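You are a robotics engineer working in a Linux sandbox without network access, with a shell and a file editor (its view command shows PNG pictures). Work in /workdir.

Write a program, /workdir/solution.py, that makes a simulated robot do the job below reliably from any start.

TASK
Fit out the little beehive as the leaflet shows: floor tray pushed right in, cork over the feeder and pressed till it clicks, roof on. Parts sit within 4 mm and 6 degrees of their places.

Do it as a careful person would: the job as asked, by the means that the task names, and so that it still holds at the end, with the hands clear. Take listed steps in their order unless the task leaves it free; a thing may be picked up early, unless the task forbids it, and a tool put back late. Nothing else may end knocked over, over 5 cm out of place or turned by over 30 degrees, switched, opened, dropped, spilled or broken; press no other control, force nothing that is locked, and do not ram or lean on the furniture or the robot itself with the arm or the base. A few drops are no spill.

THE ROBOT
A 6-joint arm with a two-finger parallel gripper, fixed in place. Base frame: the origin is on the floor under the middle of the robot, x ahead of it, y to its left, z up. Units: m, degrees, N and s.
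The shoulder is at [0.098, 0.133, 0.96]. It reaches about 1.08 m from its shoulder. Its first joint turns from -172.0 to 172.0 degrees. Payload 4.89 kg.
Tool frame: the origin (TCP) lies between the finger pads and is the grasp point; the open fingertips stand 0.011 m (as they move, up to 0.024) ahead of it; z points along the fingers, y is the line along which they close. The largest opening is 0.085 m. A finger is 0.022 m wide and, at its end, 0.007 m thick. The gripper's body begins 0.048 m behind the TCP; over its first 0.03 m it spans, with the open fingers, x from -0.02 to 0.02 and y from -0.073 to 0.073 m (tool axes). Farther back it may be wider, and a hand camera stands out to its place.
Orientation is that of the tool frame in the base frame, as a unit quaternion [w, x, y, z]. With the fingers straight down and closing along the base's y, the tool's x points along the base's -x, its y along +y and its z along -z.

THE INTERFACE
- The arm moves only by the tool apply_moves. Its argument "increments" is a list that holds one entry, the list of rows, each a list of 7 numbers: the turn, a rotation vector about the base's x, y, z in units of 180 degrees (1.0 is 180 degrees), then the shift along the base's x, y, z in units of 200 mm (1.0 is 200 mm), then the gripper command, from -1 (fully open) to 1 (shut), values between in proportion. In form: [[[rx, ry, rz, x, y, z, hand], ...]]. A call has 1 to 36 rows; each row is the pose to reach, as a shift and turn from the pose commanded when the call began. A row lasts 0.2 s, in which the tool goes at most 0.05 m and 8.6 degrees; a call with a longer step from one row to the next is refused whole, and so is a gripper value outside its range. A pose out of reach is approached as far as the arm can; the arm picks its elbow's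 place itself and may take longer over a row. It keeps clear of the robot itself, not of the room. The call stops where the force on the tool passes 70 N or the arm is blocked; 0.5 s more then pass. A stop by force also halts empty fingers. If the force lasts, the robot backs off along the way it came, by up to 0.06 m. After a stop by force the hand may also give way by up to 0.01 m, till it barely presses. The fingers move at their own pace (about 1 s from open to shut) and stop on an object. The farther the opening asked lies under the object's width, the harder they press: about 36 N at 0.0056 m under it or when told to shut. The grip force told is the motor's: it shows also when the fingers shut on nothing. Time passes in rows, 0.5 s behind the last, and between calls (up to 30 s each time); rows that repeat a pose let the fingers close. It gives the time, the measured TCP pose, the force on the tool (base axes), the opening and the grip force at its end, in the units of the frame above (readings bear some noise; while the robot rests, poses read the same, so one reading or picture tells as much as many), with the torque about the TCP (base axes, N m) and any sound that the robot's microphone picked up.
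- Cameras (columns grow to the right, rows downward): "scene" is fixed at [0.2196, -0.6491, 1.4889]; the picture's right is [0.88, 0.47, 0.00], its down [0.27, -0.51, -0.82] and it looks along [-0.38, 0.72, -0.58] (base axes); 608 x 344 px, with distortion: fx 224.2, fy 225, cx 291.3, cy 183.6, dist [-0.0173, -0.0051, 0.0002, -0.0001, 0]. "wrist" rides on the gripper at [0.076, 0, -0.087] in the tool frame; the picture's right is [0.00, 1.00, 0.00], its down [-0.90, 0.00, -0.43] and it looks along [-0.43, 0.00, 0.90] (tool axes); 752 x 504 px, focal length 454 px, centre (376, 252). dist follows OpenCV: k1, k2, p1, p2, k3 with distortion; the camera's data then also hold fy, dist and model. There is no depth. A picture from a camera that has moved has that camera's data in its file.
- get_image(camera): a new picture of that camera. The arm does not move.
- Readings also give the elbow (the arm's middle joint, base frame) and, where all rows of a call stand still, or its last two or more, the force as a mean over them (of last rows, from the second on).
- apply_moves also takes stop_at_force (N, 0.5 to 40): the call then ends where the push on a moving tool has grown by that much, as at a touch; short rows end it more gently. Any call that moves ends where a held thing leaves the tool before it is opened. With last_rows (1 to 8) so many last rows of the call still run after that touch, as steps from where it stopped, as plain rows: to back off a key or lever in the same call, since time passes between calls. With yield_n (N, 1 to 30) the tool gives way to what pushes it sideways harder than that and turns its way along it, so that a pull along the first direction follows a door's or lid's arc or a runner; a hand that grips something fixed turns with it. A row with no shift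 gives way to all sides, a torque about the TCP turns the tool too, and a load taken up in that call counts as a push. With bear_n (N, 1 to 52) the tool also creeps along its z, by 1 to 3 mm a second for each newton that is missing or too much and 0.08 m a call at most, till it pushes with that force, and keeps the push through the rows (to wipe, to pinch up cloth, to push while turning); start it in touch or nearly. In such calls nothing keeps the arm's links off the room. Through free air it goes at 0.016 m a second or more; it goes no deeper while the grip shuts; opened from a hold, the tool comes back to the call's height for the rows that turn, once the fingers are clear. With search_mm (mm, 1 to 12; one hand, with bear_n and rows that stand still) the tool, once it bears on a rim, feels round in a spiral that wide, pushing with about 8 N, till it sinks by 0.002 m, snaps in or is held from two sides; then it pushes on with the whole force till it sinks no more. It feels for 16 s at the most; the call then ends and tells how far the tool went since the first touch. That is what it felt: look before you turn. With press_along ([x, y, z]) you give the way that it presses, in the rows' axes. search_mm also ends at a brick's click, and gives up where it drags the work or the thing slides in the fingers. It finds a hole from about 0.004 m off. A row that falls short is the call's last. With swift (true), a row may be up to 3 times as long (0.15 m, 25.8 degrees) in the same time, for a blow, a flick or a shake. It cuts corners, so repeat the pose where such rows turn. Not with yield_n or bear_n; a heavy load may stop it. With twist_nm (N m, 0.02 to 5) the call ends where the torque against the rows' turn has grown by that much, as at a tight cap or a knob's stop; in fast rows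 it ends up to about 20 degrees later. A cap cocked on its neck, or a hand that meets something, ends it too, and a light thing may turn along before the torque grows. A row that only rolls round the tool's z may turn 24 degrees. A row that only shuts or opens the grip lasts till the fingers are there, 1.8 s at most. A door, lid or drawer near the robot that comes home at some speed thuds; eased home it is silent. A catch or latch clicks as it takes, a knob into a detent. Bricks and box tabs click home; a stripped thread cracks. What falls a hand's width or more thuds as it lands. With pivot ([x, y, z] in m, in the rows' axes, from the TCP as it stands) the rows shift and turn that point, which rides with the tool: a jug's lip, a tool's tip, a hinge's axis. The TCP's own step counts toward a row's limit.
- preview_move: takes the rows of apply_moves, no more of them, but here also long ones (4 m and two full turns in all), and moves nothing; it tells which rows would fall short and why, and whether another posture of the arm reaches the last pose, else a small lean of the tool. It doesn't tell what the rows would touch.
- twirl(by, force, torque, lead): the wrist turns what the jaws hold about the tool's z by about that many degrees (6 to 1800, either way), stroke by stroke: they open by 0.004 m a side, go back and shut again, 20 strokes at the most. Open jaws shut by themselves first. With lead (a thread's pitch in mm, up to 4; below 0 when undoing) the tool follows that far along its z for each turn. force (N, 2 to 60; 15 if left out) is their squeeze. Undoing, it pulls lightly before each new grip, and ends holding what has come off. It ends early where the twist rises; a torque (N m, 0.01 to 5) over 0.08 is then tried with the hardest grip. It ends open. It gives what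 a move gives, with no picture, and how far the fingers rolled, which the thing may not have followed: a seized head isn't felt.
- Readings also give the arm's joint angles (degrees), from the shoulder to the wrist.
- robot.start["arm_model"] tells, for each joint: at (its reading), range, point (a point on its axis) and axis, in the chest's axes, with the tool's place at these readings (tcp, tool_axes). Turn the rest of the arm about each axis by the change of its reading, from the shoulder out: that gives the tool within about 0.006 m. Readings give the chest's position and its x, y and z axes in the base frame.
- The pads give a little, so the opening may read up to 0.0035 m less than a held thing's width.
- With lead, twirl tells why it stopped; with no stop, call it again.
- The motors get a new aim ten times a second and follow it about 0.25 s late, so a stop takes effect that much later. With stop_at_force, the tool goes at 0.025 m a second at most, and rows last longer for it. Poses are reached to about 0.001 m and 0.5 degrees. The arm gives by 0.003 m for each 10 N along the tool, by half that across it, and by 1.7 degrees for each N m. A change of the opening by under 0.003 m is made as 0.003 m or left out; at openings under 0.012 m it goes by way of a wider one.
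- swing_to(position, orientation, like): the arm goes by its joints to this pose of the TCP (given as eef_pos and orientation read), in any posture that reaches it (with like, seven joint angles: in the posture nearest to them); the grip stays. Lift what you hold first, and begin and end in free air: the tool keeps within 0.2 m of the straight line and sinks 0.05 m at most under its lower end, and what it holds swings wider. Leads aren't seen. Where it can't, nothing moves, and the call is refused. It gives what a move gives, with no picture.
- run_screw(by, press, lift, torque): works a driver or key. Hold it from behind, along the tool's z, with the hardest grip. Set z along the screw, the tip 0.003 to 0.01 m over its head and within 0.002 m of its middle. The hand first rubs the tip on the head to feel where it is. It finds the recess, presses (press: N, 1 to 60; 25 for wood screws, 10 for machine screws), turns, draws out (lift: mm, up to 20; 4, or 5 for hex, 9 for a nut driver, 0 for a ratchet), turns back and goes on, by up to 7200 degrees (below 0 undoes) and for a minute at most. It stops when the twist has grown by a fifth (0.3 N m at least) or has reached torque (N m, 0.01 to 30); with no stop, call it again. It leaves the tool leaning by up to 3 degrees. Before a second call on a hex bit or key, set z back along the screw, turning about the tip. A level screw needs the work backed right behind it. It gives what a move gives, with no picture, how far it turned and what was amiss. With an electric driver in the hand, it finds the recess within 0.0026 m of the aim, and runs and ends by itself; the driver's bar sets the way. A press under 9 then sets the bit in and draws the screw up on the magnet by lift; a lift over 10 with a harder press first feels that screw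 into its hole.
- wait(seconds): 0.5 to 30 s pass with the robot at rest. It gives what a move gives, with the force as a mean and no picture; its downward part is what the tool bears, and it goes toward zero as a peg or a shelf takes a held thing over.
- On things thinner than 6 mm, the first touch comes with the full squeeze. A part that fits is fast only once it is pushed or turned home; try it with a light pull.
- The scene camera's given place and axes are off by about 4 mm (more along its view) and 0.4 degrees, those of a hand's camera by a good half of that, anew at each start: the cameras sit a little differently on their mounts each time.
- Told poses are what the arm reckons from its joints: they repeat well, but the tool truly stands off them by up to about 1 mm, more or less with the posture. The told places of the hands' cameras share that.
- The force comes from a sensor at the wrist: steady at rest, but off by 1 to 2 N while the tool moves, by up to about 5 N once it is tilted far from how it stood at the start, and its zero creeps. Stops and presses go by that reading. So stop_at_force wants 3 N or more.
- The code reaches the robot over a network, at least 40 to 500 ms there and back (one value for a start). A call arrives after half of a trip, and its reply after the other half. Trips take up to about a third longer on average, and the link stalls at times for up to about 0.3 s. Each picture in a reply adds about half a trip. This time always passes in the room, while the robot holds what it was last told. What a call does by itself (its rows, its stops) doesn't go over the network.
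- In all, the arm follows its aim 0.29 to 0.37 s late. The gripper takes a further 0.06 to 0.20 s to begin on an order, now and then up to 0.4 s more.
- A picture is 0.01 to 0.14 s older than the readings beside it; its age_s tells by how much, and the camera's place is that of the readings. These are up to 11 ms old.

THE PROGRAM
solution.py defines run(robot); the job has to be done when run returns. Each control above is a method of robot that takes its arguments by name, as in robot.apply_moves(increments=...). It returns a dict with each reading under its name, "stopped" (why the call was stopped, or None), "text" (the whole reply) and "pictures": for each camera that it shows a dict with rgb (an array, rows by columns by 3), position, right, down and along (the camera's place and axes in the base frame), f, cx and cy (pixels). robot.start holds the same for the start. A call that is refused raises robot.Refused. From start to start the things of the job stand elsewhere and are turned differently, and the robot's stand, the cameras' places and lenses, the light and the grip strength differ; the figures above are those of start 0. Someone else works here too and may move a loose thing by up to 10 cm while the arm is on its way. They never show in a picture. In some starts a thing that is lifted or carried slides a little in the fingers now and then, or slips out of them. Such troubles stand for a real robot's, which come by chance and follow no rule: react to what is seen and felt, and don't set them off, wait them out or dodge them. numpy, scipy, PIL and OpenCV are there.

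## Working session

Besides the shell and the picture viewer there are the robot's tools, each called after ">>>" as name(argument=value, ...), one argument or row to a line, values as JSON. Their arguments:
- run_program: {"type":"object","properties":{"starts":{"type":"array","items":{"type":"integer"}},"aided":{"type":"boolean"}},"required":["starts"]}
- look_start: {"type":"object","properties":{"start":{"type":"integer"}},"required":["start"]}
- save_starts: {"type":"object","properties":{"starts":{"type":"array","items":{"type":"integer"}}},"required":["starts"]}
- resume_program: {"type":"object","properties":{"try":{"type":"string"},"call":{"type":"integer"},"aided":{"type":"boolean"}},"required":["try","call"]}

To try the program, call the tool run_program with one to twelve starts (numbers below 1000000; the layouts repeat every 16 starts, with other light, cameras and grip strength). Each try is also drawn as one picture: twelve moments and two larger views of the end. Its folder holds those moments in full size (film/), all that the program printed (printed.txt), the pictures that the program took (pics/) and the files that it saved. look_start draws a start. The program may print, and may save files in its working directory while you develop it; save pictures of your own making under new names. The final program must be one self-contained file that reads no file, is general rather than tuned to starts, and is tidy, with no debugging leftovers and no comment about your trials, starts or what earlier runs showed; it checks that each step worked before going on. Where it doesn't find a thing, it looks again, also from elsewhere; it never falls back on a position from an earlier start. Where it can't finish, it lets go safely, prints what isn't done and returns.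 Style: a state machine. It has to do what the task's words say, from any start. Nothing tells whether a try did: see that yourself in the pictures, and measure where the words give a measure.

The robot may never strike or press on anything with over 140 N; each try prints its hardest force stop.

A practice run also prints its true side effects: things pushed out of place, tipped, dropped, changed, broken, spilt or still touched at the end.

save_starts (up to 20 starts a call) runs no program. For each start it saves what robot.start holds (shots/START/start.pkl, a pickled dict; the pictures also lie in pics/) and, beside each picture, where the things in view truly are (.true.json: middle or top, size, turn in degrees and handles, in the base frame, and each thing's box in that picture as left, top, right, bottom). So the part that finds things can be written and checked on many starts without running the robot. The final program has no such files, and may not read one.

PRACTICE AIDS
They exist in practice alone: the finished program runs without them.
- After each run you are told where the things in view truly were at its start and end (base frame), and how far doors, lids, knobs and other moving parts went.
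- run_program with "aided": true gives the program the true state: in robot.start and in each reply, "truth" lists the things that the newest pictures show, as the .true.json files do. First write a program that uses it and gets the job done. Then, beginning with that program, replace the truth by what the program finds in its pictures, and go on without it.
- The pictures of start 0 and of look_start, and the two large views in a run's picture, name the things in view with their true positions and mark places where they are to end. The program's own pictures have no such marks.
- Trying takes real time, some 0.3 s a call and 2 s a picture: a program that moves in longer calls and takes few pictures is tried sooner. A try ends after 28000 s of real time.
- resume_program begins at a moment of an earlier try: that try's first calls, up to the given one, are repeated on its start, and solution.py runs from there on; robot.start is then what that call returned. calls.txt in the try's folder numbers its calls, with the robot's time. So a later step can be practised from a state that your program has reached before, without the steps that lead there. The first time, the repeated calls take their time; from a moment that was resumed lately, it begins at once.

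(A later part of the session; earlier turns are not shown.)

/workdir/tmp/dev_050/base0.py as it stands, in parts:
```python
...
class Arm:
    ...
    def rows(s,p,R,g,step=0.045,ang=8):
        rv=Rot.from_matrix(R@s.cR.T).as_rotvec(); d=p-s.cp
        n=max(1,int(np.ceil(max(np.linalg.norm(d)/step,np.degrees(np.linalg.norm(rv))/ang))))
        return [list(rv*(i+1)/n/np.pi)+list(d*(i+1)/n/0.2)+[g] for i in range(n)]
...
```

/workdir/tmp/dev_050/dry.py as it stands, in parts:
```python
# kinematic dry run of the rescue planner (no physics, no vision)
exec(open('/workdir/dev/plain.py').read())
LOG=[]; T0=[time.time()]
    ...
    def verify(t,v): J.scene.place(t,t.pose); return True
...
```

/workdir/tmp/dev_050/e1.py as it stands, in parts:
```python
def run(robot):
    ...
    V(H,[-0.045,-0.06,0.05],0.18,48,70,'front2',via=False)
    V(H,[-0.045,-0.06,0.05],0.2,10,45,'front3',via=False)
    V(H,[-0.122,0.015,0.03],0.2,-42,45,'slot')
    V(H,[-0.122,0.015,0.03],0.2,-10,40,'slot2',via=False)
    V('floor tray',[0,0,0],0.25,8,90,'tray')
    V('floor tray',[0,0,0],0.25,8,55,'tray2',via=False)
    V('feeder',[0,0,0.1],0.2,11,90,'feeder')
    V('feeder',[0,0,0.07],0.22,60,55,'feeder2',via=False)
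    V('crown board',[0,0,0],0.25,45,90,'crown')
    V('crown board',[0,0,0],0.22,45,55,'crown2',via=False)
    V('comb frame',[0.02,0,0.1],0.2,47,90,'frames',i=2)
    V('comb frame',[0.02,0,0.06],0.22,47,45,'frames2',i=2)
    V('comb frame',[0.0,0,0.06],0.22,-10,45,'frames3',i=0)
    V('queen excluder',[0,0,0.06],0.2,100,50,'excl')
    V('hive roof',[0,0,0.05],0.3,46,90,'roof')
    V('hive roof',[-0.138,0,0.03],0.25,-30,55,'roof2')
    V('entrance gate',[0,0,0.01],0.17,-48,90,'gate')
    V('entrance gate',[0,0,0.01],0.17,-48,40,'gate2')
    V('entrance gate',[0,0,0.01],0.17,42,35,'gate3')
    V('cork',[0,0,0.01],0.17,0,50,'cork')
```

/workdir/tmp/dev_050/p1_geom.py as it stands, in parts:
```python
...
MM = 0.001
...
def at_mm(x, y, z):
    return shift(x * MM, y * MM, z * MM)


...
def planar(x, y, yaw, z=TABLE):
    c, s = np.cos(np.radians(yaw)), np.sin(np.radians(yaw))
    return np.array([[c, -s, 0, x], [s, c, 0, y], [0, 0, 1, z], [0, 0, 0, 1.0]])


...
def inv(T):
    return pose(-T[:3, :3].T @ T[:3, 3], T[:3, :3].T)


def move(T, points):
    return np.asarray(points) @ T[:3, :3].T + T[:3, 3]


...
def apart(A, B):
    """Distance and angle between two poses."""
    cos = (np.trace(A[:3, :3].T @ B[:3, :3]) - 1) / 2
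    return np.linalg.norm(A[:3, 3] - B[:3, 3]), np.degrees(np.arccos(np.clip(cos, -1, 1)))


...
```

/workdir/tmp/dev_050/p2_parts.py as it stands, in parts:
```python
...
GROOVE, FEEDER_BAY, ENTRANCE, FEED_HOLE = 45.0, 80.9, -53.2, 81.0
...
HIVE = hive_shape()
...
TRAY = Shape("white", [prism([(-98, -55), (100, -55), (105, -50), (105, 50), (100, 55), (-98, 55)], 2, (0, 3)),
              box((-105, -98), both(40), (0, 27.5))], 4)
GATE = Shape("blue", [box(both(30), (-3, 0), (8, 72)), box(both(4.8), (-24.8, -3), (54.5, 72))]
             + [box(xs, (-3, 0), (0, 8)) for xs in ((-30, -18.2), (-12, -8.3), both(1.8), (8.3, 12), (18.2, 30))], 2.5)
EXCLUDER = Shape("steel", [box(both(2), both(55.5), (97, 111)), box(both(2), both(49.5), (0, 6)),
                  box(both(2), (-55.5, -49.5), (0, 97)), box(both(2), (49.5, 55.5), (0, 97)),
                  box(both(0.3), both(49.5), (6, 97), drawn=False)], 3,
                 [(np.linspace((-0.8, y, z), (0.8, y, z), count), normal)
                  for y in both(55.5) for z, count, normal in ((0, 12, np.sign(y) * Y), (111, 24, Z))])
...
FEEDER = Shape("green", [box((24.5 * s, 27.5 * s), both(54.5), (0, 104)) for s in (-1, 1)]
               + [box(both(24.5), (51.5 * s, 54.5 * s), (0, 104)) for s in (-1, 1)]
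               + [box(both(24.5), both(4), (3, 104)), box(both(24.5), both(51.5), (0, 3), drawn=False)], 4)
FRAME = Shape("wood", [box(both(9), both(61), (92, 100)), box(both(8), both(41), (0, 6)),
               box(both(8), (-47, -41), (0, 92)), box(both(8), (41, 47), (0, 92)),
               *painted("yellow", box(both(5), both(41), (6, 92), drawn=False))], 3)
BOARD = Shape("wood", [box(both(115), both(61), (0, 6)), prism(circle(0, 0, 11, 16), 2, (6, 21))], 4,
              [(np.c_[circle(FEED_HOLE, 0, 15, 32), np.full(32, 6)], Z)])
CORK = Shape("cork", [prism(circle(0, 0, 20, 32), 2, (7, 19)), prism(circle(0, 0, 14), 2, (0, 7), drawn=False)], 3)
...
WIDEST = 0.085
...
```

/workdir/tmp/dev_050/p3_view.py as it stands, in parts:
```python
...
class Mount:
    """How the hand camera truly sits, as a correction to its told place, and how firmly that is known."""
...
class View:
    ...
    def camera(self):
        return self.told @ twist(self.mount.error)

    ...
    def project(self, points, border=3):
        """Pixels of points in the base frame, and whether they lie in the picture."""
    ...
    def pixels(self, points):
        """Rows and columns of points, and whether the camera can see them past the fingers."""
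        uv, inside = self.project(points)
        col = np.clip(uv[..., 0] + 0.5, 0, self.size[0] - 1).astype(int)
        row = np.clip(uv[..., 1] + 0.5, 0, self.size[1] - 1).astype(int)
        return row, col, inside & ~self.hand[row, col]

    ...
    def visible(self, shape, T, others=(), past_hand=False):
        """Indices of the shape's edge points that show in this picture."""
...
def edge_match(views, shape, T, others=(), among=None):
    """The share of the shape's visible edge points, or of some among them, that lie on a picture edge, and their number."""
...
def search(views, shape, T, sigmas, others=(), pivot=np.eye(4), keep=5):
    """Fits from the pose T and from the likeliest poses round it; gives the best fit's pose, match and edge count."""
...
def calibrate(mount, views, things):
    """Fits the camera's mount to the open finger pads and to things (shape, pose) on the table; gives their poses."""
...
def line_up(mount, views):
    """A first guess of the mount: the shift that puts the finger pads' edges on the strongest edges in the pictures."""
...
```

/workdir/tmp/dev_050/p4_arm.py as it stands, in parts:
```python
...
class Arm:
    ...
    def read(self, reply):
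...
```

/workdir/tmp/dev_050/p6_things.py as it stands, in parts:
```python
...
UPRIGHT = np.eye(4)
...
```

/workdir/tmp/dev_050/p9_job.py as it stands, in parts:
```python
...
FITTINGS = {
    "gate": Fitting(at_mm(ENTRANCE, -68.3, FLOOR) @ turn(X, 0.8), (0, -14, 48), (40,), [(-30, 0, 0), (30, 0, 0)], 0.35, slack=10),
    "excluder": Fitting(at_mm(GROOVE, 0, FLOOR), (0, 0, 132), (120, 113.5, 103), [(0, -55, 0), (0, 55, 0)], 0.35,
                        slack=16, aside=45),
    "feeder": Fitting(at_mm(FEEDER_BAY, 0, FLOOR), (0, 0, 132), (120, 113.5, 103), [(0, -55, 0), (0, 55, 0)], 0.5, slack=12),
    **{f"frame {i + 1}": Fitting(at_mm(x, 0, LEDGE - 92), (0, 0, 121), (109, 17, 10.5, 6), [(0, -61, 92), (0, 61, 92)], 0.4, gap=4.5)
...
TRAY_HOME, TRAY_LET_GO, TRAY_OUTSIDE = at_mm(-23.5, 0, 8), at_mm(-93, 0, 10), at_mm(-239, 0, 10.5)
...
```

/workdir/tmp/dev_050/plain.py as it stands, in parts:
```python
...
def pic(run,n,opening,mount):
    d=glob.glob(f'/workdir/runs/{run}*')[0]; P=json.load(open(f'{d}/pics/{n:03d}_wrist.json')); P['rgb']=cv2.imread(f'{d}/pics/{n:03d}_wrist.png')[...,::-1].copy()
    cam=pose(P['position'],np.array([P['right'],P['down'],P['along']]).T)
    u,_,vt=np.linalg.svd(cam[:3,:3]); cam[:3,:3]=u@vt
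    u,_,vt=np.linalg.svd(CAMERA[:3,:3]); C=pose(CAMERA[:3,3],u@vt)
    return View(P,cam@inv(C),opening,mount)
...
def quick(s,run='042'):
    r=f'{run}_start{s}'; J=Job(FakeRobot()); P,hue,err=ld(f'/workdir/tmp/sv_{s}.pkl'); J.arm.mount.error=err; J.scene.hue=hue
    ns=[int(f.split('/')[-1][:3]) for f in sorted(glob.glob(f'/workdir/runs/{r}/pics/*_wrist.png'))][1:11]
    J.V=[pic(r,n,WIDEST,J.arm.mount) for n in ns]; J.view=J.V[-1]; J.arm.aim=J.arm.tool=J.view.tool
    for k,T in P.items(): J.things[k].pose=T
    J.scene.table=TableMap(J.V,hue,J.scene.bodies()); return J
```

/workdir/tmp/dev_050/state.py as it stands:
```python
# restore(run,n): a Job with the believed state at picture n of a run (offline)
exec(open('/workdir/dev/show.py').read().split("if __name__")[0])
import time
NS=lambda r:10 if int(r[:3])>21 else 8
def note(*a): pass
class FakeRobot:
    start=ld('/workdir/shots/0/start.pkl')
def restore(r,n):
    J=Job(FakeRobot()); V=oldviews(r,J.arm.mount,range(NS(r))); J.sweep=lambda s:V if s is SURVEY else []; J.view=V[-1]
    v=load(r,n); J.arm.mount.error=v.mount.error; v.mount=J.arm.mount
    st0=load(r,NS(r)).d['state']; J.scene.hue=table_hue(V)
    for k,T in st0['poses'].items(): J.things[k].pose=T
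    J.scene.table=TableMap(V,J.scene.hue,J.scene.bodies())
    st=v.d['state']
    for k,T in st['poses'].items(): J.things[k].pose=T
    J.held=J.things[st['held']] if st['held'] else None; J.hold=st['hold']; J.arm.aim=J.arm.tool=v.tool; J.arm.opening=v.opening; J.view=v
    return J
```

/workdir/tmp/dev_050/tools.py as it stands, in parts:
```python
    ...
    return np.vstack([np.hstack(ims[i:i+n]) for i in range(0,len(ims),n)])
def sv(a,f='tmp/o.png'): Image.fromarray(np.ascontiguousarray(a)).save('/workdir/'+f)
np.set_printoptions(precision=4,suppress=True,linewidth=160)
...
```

```bash
cd /workdir; cat > dev/verify.py <<'E'
# verify.py RUN start:x,y,yaw ... : pictures of the open hive, the cork and the tray's end, and the fitted offsets of the hidden parts
import sys
exec(open('/workdir/dev/plain.py').read())
run=sys.argv[1]; rows=[]
SE={n:f.seat for n,f in FITTINGS.items()}; SH={'excluder':EXCLUDER,'feeder':FEEDER,'crown board':BOARD,'cork':CORK,**{f'frame {i}':FRAME for i in (1,2,3,4)}}
def crop(v,H,pts,lab):
    uv=v.project(move(H,np.array(pts)*MM))[0]; lo,hi=uv.min(0),uv.max(0); c=(lo+hi)/2; s=max((hi-lo)[0]/1.5,(hi-lo)[1])*1.1
    M=np.array([[170/s,0,127-170/s*c[0]],[0,170/s,85-170/s*c[1]]]); im=cv2.warpAffine(np.ascontiguousarray(v.rgb[...,::-1]),M,(255,170),flags=cv2.INTER_AREA)
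    cv2.putText(im,lab,(3,14),0,0.5,(0,255,255),1); return im
for a in sys.argv[2:]:
    s,p=a.split(':'); x,y,yaw=map(float,p.split(',')); r=f'{run}_start{s}'; H=planar(x,y,yaw)@at_mm(0,15,0)
    ns=[int(f.split('/')[-1][:3]) for f in sorted(glob.glob(f'/workdir/runs/{r}/pics/*_wrist.png'))][1:]
    m=Mount(); V0=[pic(r,n,WIDEST,m) for n in ns[:10]]; line_up(m,V0); calibrate(m,V0,[]); del V0
    inner=[(SH[n],H@SE[n]) for n in SH if n not in('crown board','cork')]
    A=B=C=None
    for n in ns[::-1]:
        v=pic(r,n,WIDEST,m)
        def col(p):
            row,c,ok=v.pixels(move(H,np.array([p])*MM)); return v.rgb[row[0]-1:row[0]+2,c[0]-1:c[0]+2].reshape(-1,3).mean(0) if ok[0] else None
        if C is None and n>=ns[-3] and move(inv(H),v.camera[:3,3])[0]<-0.15: C=(n,v)
        b=[col(p) for p in((-60,0,146),(81,0,159),(40,30,146))]
        if B is None and all(c is not None and c[1]>0.55*c[0] and c[0]>c[1] for c in b): B=(n,v)
        g=[col((FEEDER_BAY,y,130)) for y in (-2,0,2)]; f=col((-89,0,139))
        if B is not None and f is not None and any(c is not None and c[1]>1.15*c[0] for c in g): A=(n,v); break
    out=[]
    for got,names in((A,[n for n in SH if n not in('crown board','cork')]),(B,['crown board','cork'])):
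        if got is None: out.append('none'); continue
        v=got[1]; oth=inner if got is A else [(BOARD,H@SE['crown board']),(CORK,H@SE['cork'])]
        Hh=search([v],HIVE,H,(2,2,0.3,0.03,0.03,0.7),oth)[0]; oth=[(sh,Hh@inv(H)@T) for sh,T in oth]
        for i,nm in enumerate(names):
            T,mt,ct=search([v],*oth[i],(3,3,1.5,0.5,0.5,2),[(HIVE,Hh)]+oth[:i]+oth[i+1:]); o=inv(oth[i][1])@T
            top=move(o,[[0,0,SH[nm].high[2]]])[0]-(0,0,SH[nm].high[2])
            out.append('%s %.1f(%.2f)'%(nm[:2]+nm[-1],np.linalg.norm(top-(0,0,0.002*(SH[nm] is FRAME)))/MM,mt))
    print(s,' '.join(out),flush=True)
    top=[(x,y,146) for x in(-125,125) for y in(-70,70)]
    rows.append(np.hstack([crop(g[1],H,pts,f'{s} #{g[0]}') if g else np.zeros((170,255,3),np.uint8) for g,pts in((A,top),(B,top),(C,[(-125,y,z) for y in(-100,70) for z in(0,130)]))]))
if len(rows)%2: rows.append(0*rows[0])
cv2.imwrite('tmp/o.png',np.vstack([np.hstack(rows[i:i+2]) for i in range(0,len(rows),2)]))
E
time python3 dev/verify.py 050 170:0.674,0.207,-28 171:0.595,0.214,69 172:0.59,0.309,-43 173:0.534,0.297,80 174:0.635,0.214,67 175:0.692,0.197,70 176:0.694,0.374,65 177:0.69,0.245,-42 178:0.573,0.267,-27 179:0.674,0.097,-48 180:0.673,0.151,53 181:0.692,0.183,-49
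```

```text
170 exr 4.8(0.01) fer 7.4(0.12) fr1 7.3(0.05) fr2 6.4(0.08) fr3 2.3(0.02) fr4 7.2(0.05) crd 1.0(0.88) cok 1.3(0.79)
171 exr 0.9(0.01) fer 6.8(0.09) fr1 4.3(0.15) fr2 6.1(0.12) fr3 4.3(0.05) fr4 4.2(0.05) crd 1.0(0.90) cok 1.6(0.83)
172 exr 2.0(0.00) fer 7.2(0.13) fr1 3.2(0.07) fr2 7.5(0.09) fr3 3.1(0.05) fr4 10.1(0.03) crd 1.1(0.89) cok 1.7(0.87)
173 exr 1.5(0.86) fer 0.9(0.77) fr1 2.0(0.75) fr2 6.1(0.77) fr3 5.5(0.58) fr4 1.1(0.85) crd 1.0(0.89) cok 1.1(0.84)
174 exr 1.2(0.01) fer 5.1(0.11) fr1 4.9(0.10) fr2 3.0(0.07) fr3 2.0(0.01) fr4 2.1(0.01) crd 0.8(0.90) cok 1.4(0.87)
175 exr 1.0(0.06) fer 3.6(0.08) fr1 11.8(0.14) fr2 4.2(0.10) fr3 4.1(0.04) fr4 2.0(0.01) crd 1.6(0.69) cok 1.6(0.81)
176 exr 0.3(0.04) fer 6.9(0.08) fr1 4.7(0.15) fr2 5.5(0.13) fr3 4.8(0.05) fr4 4.5(0.05) crd 0.9(0.89) cok 1.8(0.84)
177 exr 4.2(0.02) fer 0.7(0.08) fr1 8.3(0.11) fr2 3.5(0.10) fr3 3.9(0.04) fr4 2.0(0.00) crd 1.1(0.89) cok 1.4(0.88)
178 exr 1.2(0.01) fer 6.1(0.09) fr1 4.2(0.14) fr2 5.3(0.12) fr3 4.1(0.04) fr4 4.2(0.04) crd 0.6(0.91) cok 0.9(0.86)
179 exr 1.6(0.14) fer 4.3(0.09) fr1 7.5(0.13) fr2 4.3(0.06) fr3 4.3(0.07) fr4 4.4(0.04) crd 1.0(0.90) cok 1.1(0.88)
180 exr 0.0(0.00) fer 10.6(0.12) fr1 2.0(0.07) fr2 11.3(0.12) fr3 2.9(0.02) fr4 2.0(0.02) crd 1.6(0.90) cok 0.7(0.88)
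181 exr 4.8(0.01) fer 7.3(0.11) fr1 3.0(0.06) fr2 2.6(0.03) fr3 2.5(0.06) fr4 8.9(0.03) crd 1.0(0.92) cok 1.1(0.75)
real	0m28.619s
user	0m28.202s
sys	0m0.370s
```

```bash
cd /workdir; python3 - <<'E'
s=open('dev/verify.py').read()
a=s.index("        g=[col((FEEDER_BAY"); b=s.index("    out=[]")
s=s[:a]+"""        if B is not None and f(v,H,inner)>0:
            sc=f(v,H,inner); cand.append((sc,n,v))
            if len(cand)>22: break
    A=max(cand,key=lambda c:c[0])[1:]
"""+s[b:]
s=s.replace("A=B=C=None","A=B=C=None; cand=[]")
s=s.replace("for a in sys.argv[2:]:","""def f(v,H,inner):
    if not v.pixels(move(H,np.array([(-100,0,140),(100,0,140)])*MM))[2].any(): return 0
    Hh=search([v],HIVE,H,(2,2,0.3,0.03,0.03,0.7),inner,keep=1)[0]; o=[(sh,Hh@inv(H)@T@at_mm(0,0,2*(sh is FRAME))) for sh,T in inner]
    r=[edge_match([v],*o[i],[(HIVE,Hh)]+o[:i]+o[i+1:]) for i in range(len(o))]
    return np.prod([0.02+m*c/(c+15) for m,c in r])
for a in sys.argv[2:]:""")
s=s.replace("(3,3,1.5,0.5,0.5,2)","(2,2,1,0.3,0.3,1.5)")
open('dev/verify.py','w').write(s)
E
time python3 dev/verify.py 050 170:0.674,0.207,-28 171:0.595,0.214,69 172:0.59,0.309,-43 173:0.534,0.297,80 174:0.635,0.214,67 175:0.692,0.197,70 176:0.694,0.374,65 177:0.69,0.245,-42 178:0.573,0.267,-27 179:0.674,0.097,-48 180:0.673,0.151,53 181:0.692,0.183,-49
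```

```text
170 exr 0.8(0.89) fer 1.2(0.84) fr1 0.7(0.76) fr2 0.6(0.72) fr3 3.7(0.59) fr4 1.1(0.67) crd 1.0(0.88) cok 1.1(0.79)
171 exr 0.3(0.82) fer 1.1(0.72) fr1 2.2(0.72) fr2 2.3(0.58) fr3 1.2(0.90) fr4 5.8(0.32) crd 0.9(0.90) cok 1.6(0.85)
172 exr 0.9(0.87) fer 1.5(0.76) fr1 1.8(0.71) fr2 1.9(0.61) fr3 1.4(0.88) fr4 4.2(0.39) crd 1.0(0.88) cok 1.6(0.86)
173 exr 1.0(0.84) fer 0.9(0.76) fr1 1.1(0.76) fr2 0.9(0.71) fr3 1.6(0.50) fr4 1.1(0.82) crd 1.0(0.90) cok 1.1(0.84)
174 exr 1.7(0.85) fer 1.4(0.77) fr1 1.4(0.78) fr2 1.7(0.73) fr3 2.2(0.53) fr4 0.9(0.86) crd 0.7(0.90) cok 1.4(0.86)
175 exr 0.9(0.79) fer 1.1(0.71) fr1 1.9(0.70) fr2 1.8(0.61) fr3 1.1(0.83) fr4 1.8(0.30) crd 1.4(0.68) cok 1.6(0.79)
176 exr 0.9(0.80) fer 1.3(0.79) fr1 1.6(0.77) fr2 1.8(0.75) fr3 1.6(0.58) fr4 1.4(0.85) crd 0.9(0.89) cok 1.8(0.83)
177 exr 1.0(0.80) fer 1.6(0.81) fr1 0.9(0.72) fr2 4.9(0.60) fr3 0.9(0.78) fr4 6.3(0.31) crd 1.0(0.90) cok 1.3(0.84)
178 exr 0.6(0.75) fer 0.8(0.70) fr1 1.2(0.72) fr2 1.8(0.50) fr3 1.1(0.82) fr4 2.1(0.35) crd 0.6(0.91) cok 0.9(0.87)
179 exr 0.6(0.68) fer 1.4(0.70) fr1 3.3(0.61) fr2 0.8(0.68) fr3 2.1(0.37) fr4 2.6(0.21) crd 1.0(0.90) cok 1.1(0.87)
180 exr 1.0(0.84) fer 1.5(0.64) fr1 1.8(0.70) fr2 2.1(0.59) fr3 1.8(0.89) fr4 4.5(0.38) crd 1.2(0.81) cok 0.7(0.88)
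181 exr 0.7(0.87) fer 0.5(0.65) fr1 1.0(0.76) fr2 1.8(0.74) fr3 5.9(0.56) fr4 1.1(0.82) crd 0.9(0.92) cok 1.0(0.75)
real	1m42.491s
user	1m41.174s
sys	0m1.040s
```

View /workdir/tmp/o.png

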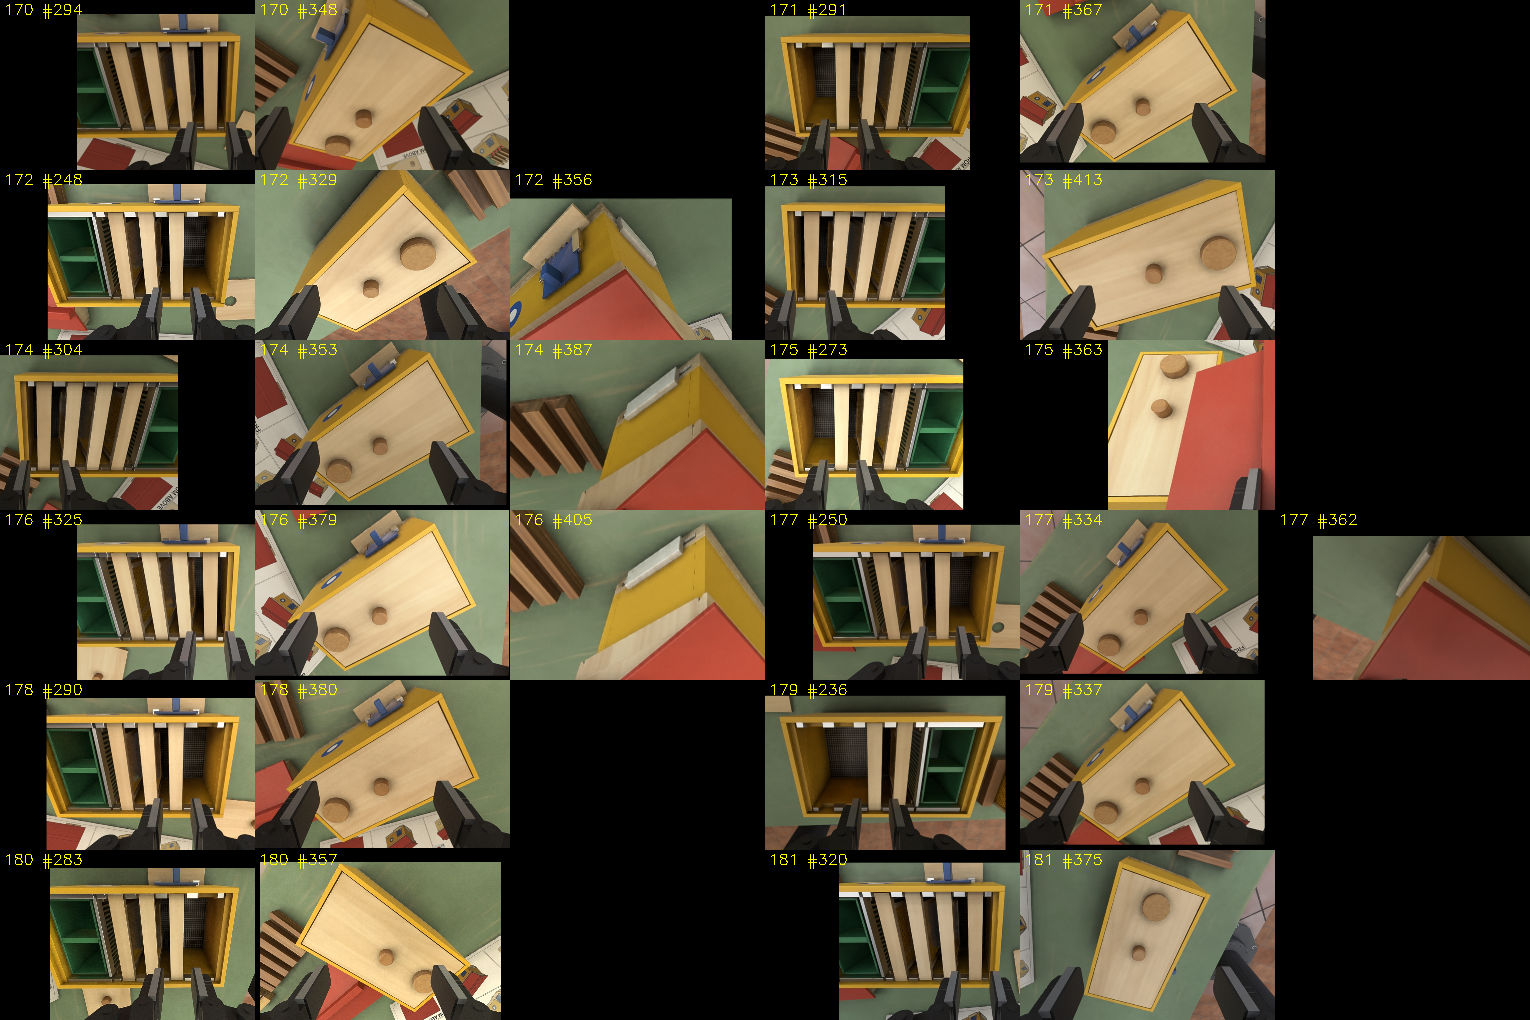

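```bash
cd /workdir; cat > dev/verify2.py <<'E'
# verify2.py RUN start:x,y,yaw ... : each hidden part's offset (mm, deg, match) in the late picture that shows it best; sheet of the full hive
import sys
exec(open('/workdir/dev/plain.py').read())
run=sys.argv[1]; ims=[]
SE={n:f.seat@at_mm(0,0,2*n.startswith('frame')) for n,f in FITTINGS.items()}; SH={'excluder':EXCLUDER,'feeder':FEEDER,**{f'frame {i}':FRAME for i in (1,2,3,4)}}
for a in sys.argv[2:]:
    s,p=a.split(':'); x,y,yaw=map(float,p.split(',')); r=f'{run}_start{s}'; H=planar(x,y,yaw)@at_mm(0,15,0)
    ns=[int(f.split('/')[-1][:3]) for f in sorted(glob.glob(f'/workdir/runs/{r}/pics/*_wrist.png'))][1:]
    m=Mount(); V0=[pic(r,n,WIDEST,m) for n in ns[:10]]; line_up(m,V0); calibrate(m,V0,[]); del V0
    best={}; used=0
    for n in ns[::-1]:
        v=pic(r,n,0.032,m); c=move(inv(H),v.camera[:3,3])
        if np.hypot(c[0],c[1])>0.2 or not 0.22<c[2]<0.4 or not v.project(move(H,[(0,0,0.14)]))[1][0]: continue
        inner=[(SH[k],H@SE[k]) for k in SH]; Hh,mt,ct=search([v],HIVE,H,(2,2,0.3,0.03,0.03,0.7),inner,keep=2); o=[(SH[k],Hh@SE[k]) for k in SH]
        if mt<0.5: continue
        res={}
        for i,k in enumerate(SH):
            T,mt,ct=search([v],*o[i],(2,2,1,0.3,0.3,1.5),[(HIVE,Hh)]+o[:i]+o[i+1:],keep=2); off=inv(o[i][1])@T
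            top=np.array([0,0,SH[k].high[2]]); res[k]=(mt*ct/(ct+25),np.linalg.norm(move(off,top)-top)/MM,apart(off,UPRIGHT)[1],mt,n,v,Hh)
        if res['excluder'][3]<0.5 and res['feeder'][3]<0.5: continue
        for k in res: best[k]=max(best.get(k,(0,)),res[k],key=lambda b:b[0])
        used+=1
        if used>=7: break
    print(s,' '.join('%s %.1f/%.1f(%.2f)'%(k[:2]+k[-1],*b[1:4]) for k,b in best.items()),flush=True)
    n,v,Hh=best['frame 4'][4:]; im=cv2.resize(v.rgb[...,::-1],(376,252),interpolation=cv2.INTER_AREA); cv2.putText(im,f'{s} #{n}',(3,16),0,0.6,(0,255,255),2); ims.append(im)
while len(ims)%4: ims.append(0*ims[0])
cv2.imwrite('tmp/o.png',np.vstack([np.hstack(ims[i:i+4]) for i in range(0,len(ims),4)]))
E
time python3 dev/verify2.py 050 170:0.674,0.207,-28 171:0.595,0.214,69 172:0.59,0.309,-43 173:0.534,0.297,80 174:0.635,0.214,67 175:0.692,0.197,70 176:0.694,0.374,65 177:0.69,0.245,-42 178:0.573,0.267,-27 179:0.674,0.097,-48 180:0.673,0.151,53 181:0.692,0.183,-49
```

```text
170 exr 0.7/0.2(0.90) fer 1.2/0.2(0.84) fr1 1.4/0.6(0.82) fr2 1.5/0.5(0.82) fr3 2.5/0.3(0.81) fr4 1.9/0.3(0.76)
171 exr 1.3/0.3(0.94) fer 0.6/0.2(0.76) fr1 1.9/0.1(0.78) fr2 0.6/0.1(0.92) fr3 1.4/0.1(0.92) fr4 1.8/0.2(0.90)
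172 exr 1.4/0.1(0.88) fer 1.4/0.3(0.76) fr1 1.3/0.5(0.80) fr2 1.7/0.1(0.93) fr3 0.6/0.1(0.92) fr4 1.0/0.3(0.91)
173 exr 1.0/0.3(0.84) fer 0.9/0.2(0.76) fr1 1.1/0.3(0.80) fr2 1.2/0.2(0.88) fr3 2.0/0.1(0.88) fr4 1.6/0.1(0.86)
174 exr 1.1/0.4(0.92) fer 1.4/0.1(0.77) fr1 1.2/0.3(0.80) fr2 1.5/0.0(0.88) fr3 1.1/0.2(0.89) fr4 1.1/0.1(0.90)
175 exr 2.0/0.3(0.92) fer 1.2/0.1(0.83) fr1 2.1/0.2(0.77) fr2 2.2/0.6(0.80) fr3 1.8/0.1(0.87) fr4 1.5/0.1(0.85)
176 exr 1.6/0.3(0.94) fer 1.2/0.1(0.79) fr1 1.4/0.3(0.78) fr2 1.6/0.2(0.89) fr3 1.9/0.1(0.87) fr4 1.4/0.1(0.88)
177 exr 0.3/0.2(0.92) fer 1.5/0.2(0.84) fr1 0.9/0.2(0.80) fr2 1.1/0.2(0.79) fr3 1.4/0.1(0.85) fr4 1.6/0.1(0.82)
178 exr 0.7/0.3(0.88) fer 0.7/0.6(0.76) fr1 1.2/0.3(0.79) fr2 1.6/0.1(0.88) fr3 1.8/0.1(0.87) fr4 1.9/0.3(0.82)
179 exr 0.6/0.2(0.89) fer 1.5/0.0(0.82) fr1 2.7/0.6(0.80) fr2 1.3/0.1(0.74) fr3 1.4/0.9(0.68) fr4 1.5/0.1(0.68)
180 exr 1.3/0.4(0.84) fer 1.6/0.3(0.76) fr1 1.9/0.5(0.78) fr2 0.6/0.1(0.90) fr3 1.5/0.1(0.89) fr4 1.9/0.1(0.88)
181 exr 0.7/0.3(0.94) fer 0.8/0.1(0.76) fr1 0.7/0.1(0.79) fr2 2.3/0.0(0.91) fr3 2.3/0.1(0.90) fr4 1.7/0.0(0.89)
real	1m58.100s
user	1m57.575s
sys	0m0.772s
```

View /workdir/tmp/o.png

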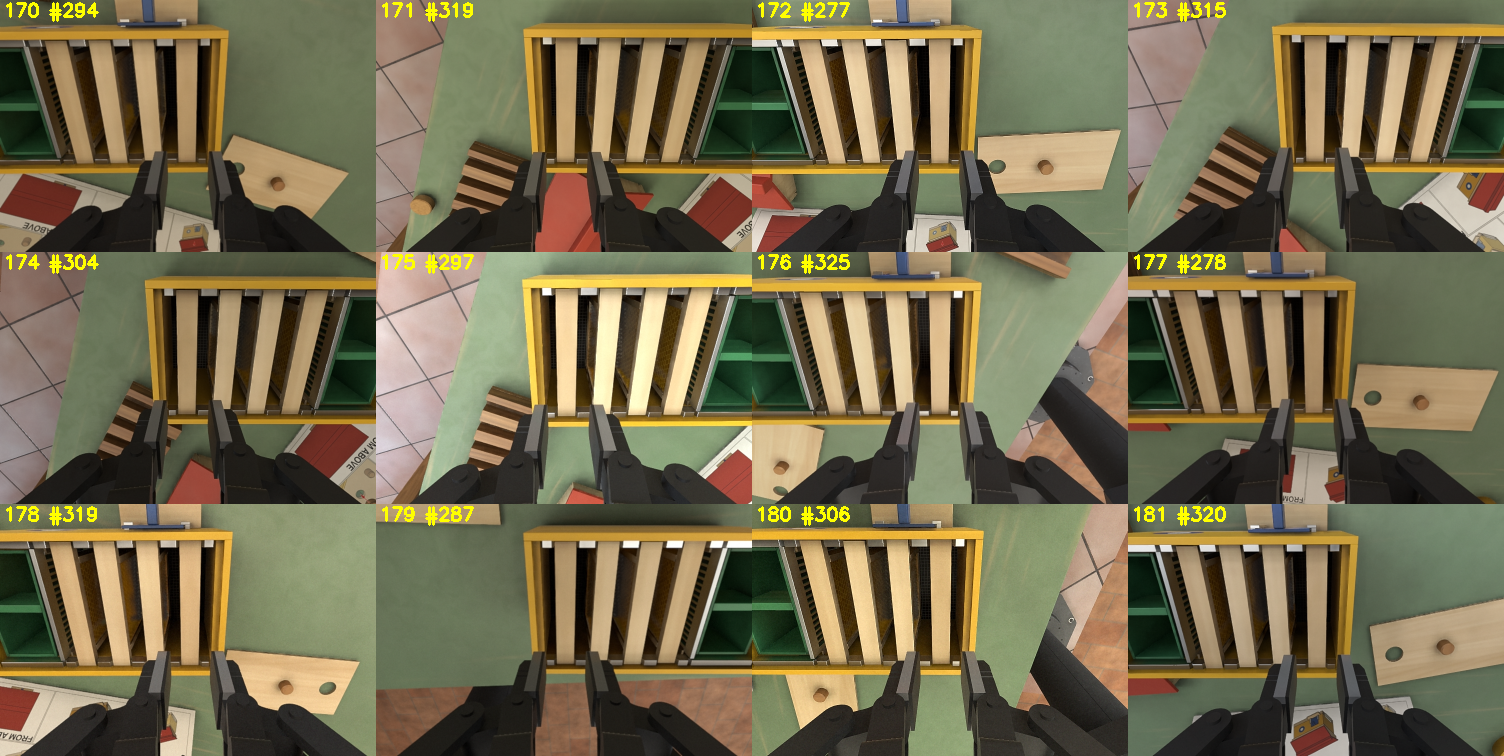

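```bash
cd /workdir; cat > dev/verify3.py <<'E'
exec(open('/workdir/dev/plain.py').read())
D={170:((.674,.207,-28),None,(.596,.173,.802,-28),(.681,.221,.908,-28)),
171:((.595,.214,69),(.572,.197,.762,69),(.639,.141,.802,69),(.582,.219,.908,-111)),
172:((.59,.309,-43),None,(.505,.296,.802,-43),(.6,.319,.908,-43)),
173:((.534,.297,80),(.516,.276,.762,80),None,(.519,.301,.908,-100)),
174:((.635,.214,67),(.612,.197,.762,67),None,(.621,.22,.908,-113)),
175:((.692,.197,70),None,(.737,.124,.802,70),(.677,.202,.908,-110)),
176:((.694,.374,65),(.67,.359,.762,65),None,(.682,.381,.908,65)),
177:((.69,.245,-42),(.682,.272,.762,-42),(.606,.231,.802,-42),(.7,.256,.908,-42)),
178:((.573,.267,-27),None,(.495,.231,.802,-27),(.58,.28,.908,-27)),
179:((.674,.097,-48),None,(.588,.091,.802,-48),(.684,.107,.908,132)),
180:((.673,.151,53),(.647,.14,.762,53),(.696,.068,.802,53),(.662,.16,.908,53)),
181:((.692,.183,-49),None,(.607,.179,.802,-49),(.704,.193,.908,-49))}
N={'tray':(-23.5,15,-51),'gate':(-52.5,-66.5,-11),'roof':(0,15,95)}; ims=[]
for s,(h,*ps) in D.items():
    H0=planar(*h,0.813); H=planar(*h)@at_mm(0,15,0); out=[]; r=f'050_start{s}'
    for (k,n),p in zip(N.items(),ps):
        if p: out.append('%s true %.1f mm %d deg'%(k,np.linalg.norm(move(inv(H0),p[:3])/MM-n),(p[3]-h[2]+90)%180-90)); continue
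        ns=[int(f.split('/')[-1][:3]) for f in sorted(glob.glob(f'/workdir/runs/{r}/pics/*_wrist.png'))][1:]
        m=Mount(); V0=[pic(r,i,WIDEST,m) for i in ns[:10]]; line_up(m,V0); calibrate(m,V0,[]); del V0
        sh,S=(TRAY,TRAY_HOME) if k=='tray' else (GATE,FITTINGS['gate'].seat); best=(0,)
        for i in ns[12:]:
            v=pic(r,i,WIDEST,m)
            if len(v.visible(sh,H@S,[(HIVE,H)]))<25 or np.linalg.norm(v.camera[:3,3]-H[:3,3])>0.45: continue
            Hh,mt,_=search([v],HIVE,H,(2,2,0.3,0.03,0.03,0.7),keep=1)
            if mt<0.45: continue
            T,mt,ct=search([v],sh,Hh@S,(5,2,1,0.3,0.3,1),[(HIVE,Hh)],keep=2)
            if mt>0.55: best=max(best,(mt*ct/(ct+40),apart(T,Hh@S),mt,i,v),key=lambda b:b[0])
        if len(best)==1: out.append(k+' NOT SEEN'); continue
        out.append('%s seen %.1f mm %.1f deg (%.2f, #%d)'%(k,best[1][0]/MM,best[1][1],best[2],best[3]))
        im=cv2.resize(best[4].rgb[...,::-1],(500,335),interpolation=cv2.INTER_AREA); cv2.putText(im,f'{s} {k}',(3,16),0,0.6,(0,255,255),2); ims.append(im)
    print(s,'; '.join(out),flush=True)
while len(ims)%3: ims.append(0*ims[0])
cv2.imwrite('tmp/o.png',np.vstack([np.hstack(ims[i:i+3]) for i in range(0,len(ims),3)]))
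E
time python3 dev/verify3.py
```

```text
170 tray seen 0.7 mm 0.1 deg (0.74, #348); gate true 0.4 mm 0 deg; roof true 0.8 mm 0 deg
171 tray true 0.7 mm 0 deg; gate true 0.7 mm 0 deg; roof true 1.1 mm 0 deg
172 tray seen 1.6 mm 0.4 deg (0.73, #104); gate true 1.3 mm 0 deg; roof true 1.0 mm 0 deg
173 tray true 1.0 mm 0 deg; gate seen 1.6 mm 0.2 deg (0.72, #351); roof true 1.4 mm 0 deg
174 tray true 1.2 mm 0 deg; gate seen 0.7 mm 0.2 deg (0.71, #323); roof true 0.2 mm 0 deg
175 tray seen 0.5 mm 0.3 deg (0.75, #202); gate true 1.0 mm 0 deg; roof true 0.9 mm 0 deg
176 tray true 0.5 mm 0 deg; gate seen 0.7 mm 0.6 deg (0.77, #316); roof true 1.7 mm 0 deg
177 tray true 0.6 mm 0 deg; gate true 0.6 mm 0 deg; roof true 0.2 mm 0 deg
178 tray seen 0.6 mm 0.3 deg (0.74, #148); gate true 1.2 mm 0 deg; roof true 0.4 mm 0 deg
179 tray seen 1.1 mm 0.4 deg (0.71, #66); gate true 1.5 mm 0 deg; roof true 1.1 mm 0 deg
180 tray true 1.3 mm 0 deg; gate true 1.8 mm 0 deg; roof true 1.0 mm 0 deg
181 tray seen 1.1 mm 0.5 deg (0.77, #65); gate true 0.4 mm 0 deg; roof true 0.7 mm 0 deg
real	0m34.850s
user	0m34.352s
sys	0m0.485s
```

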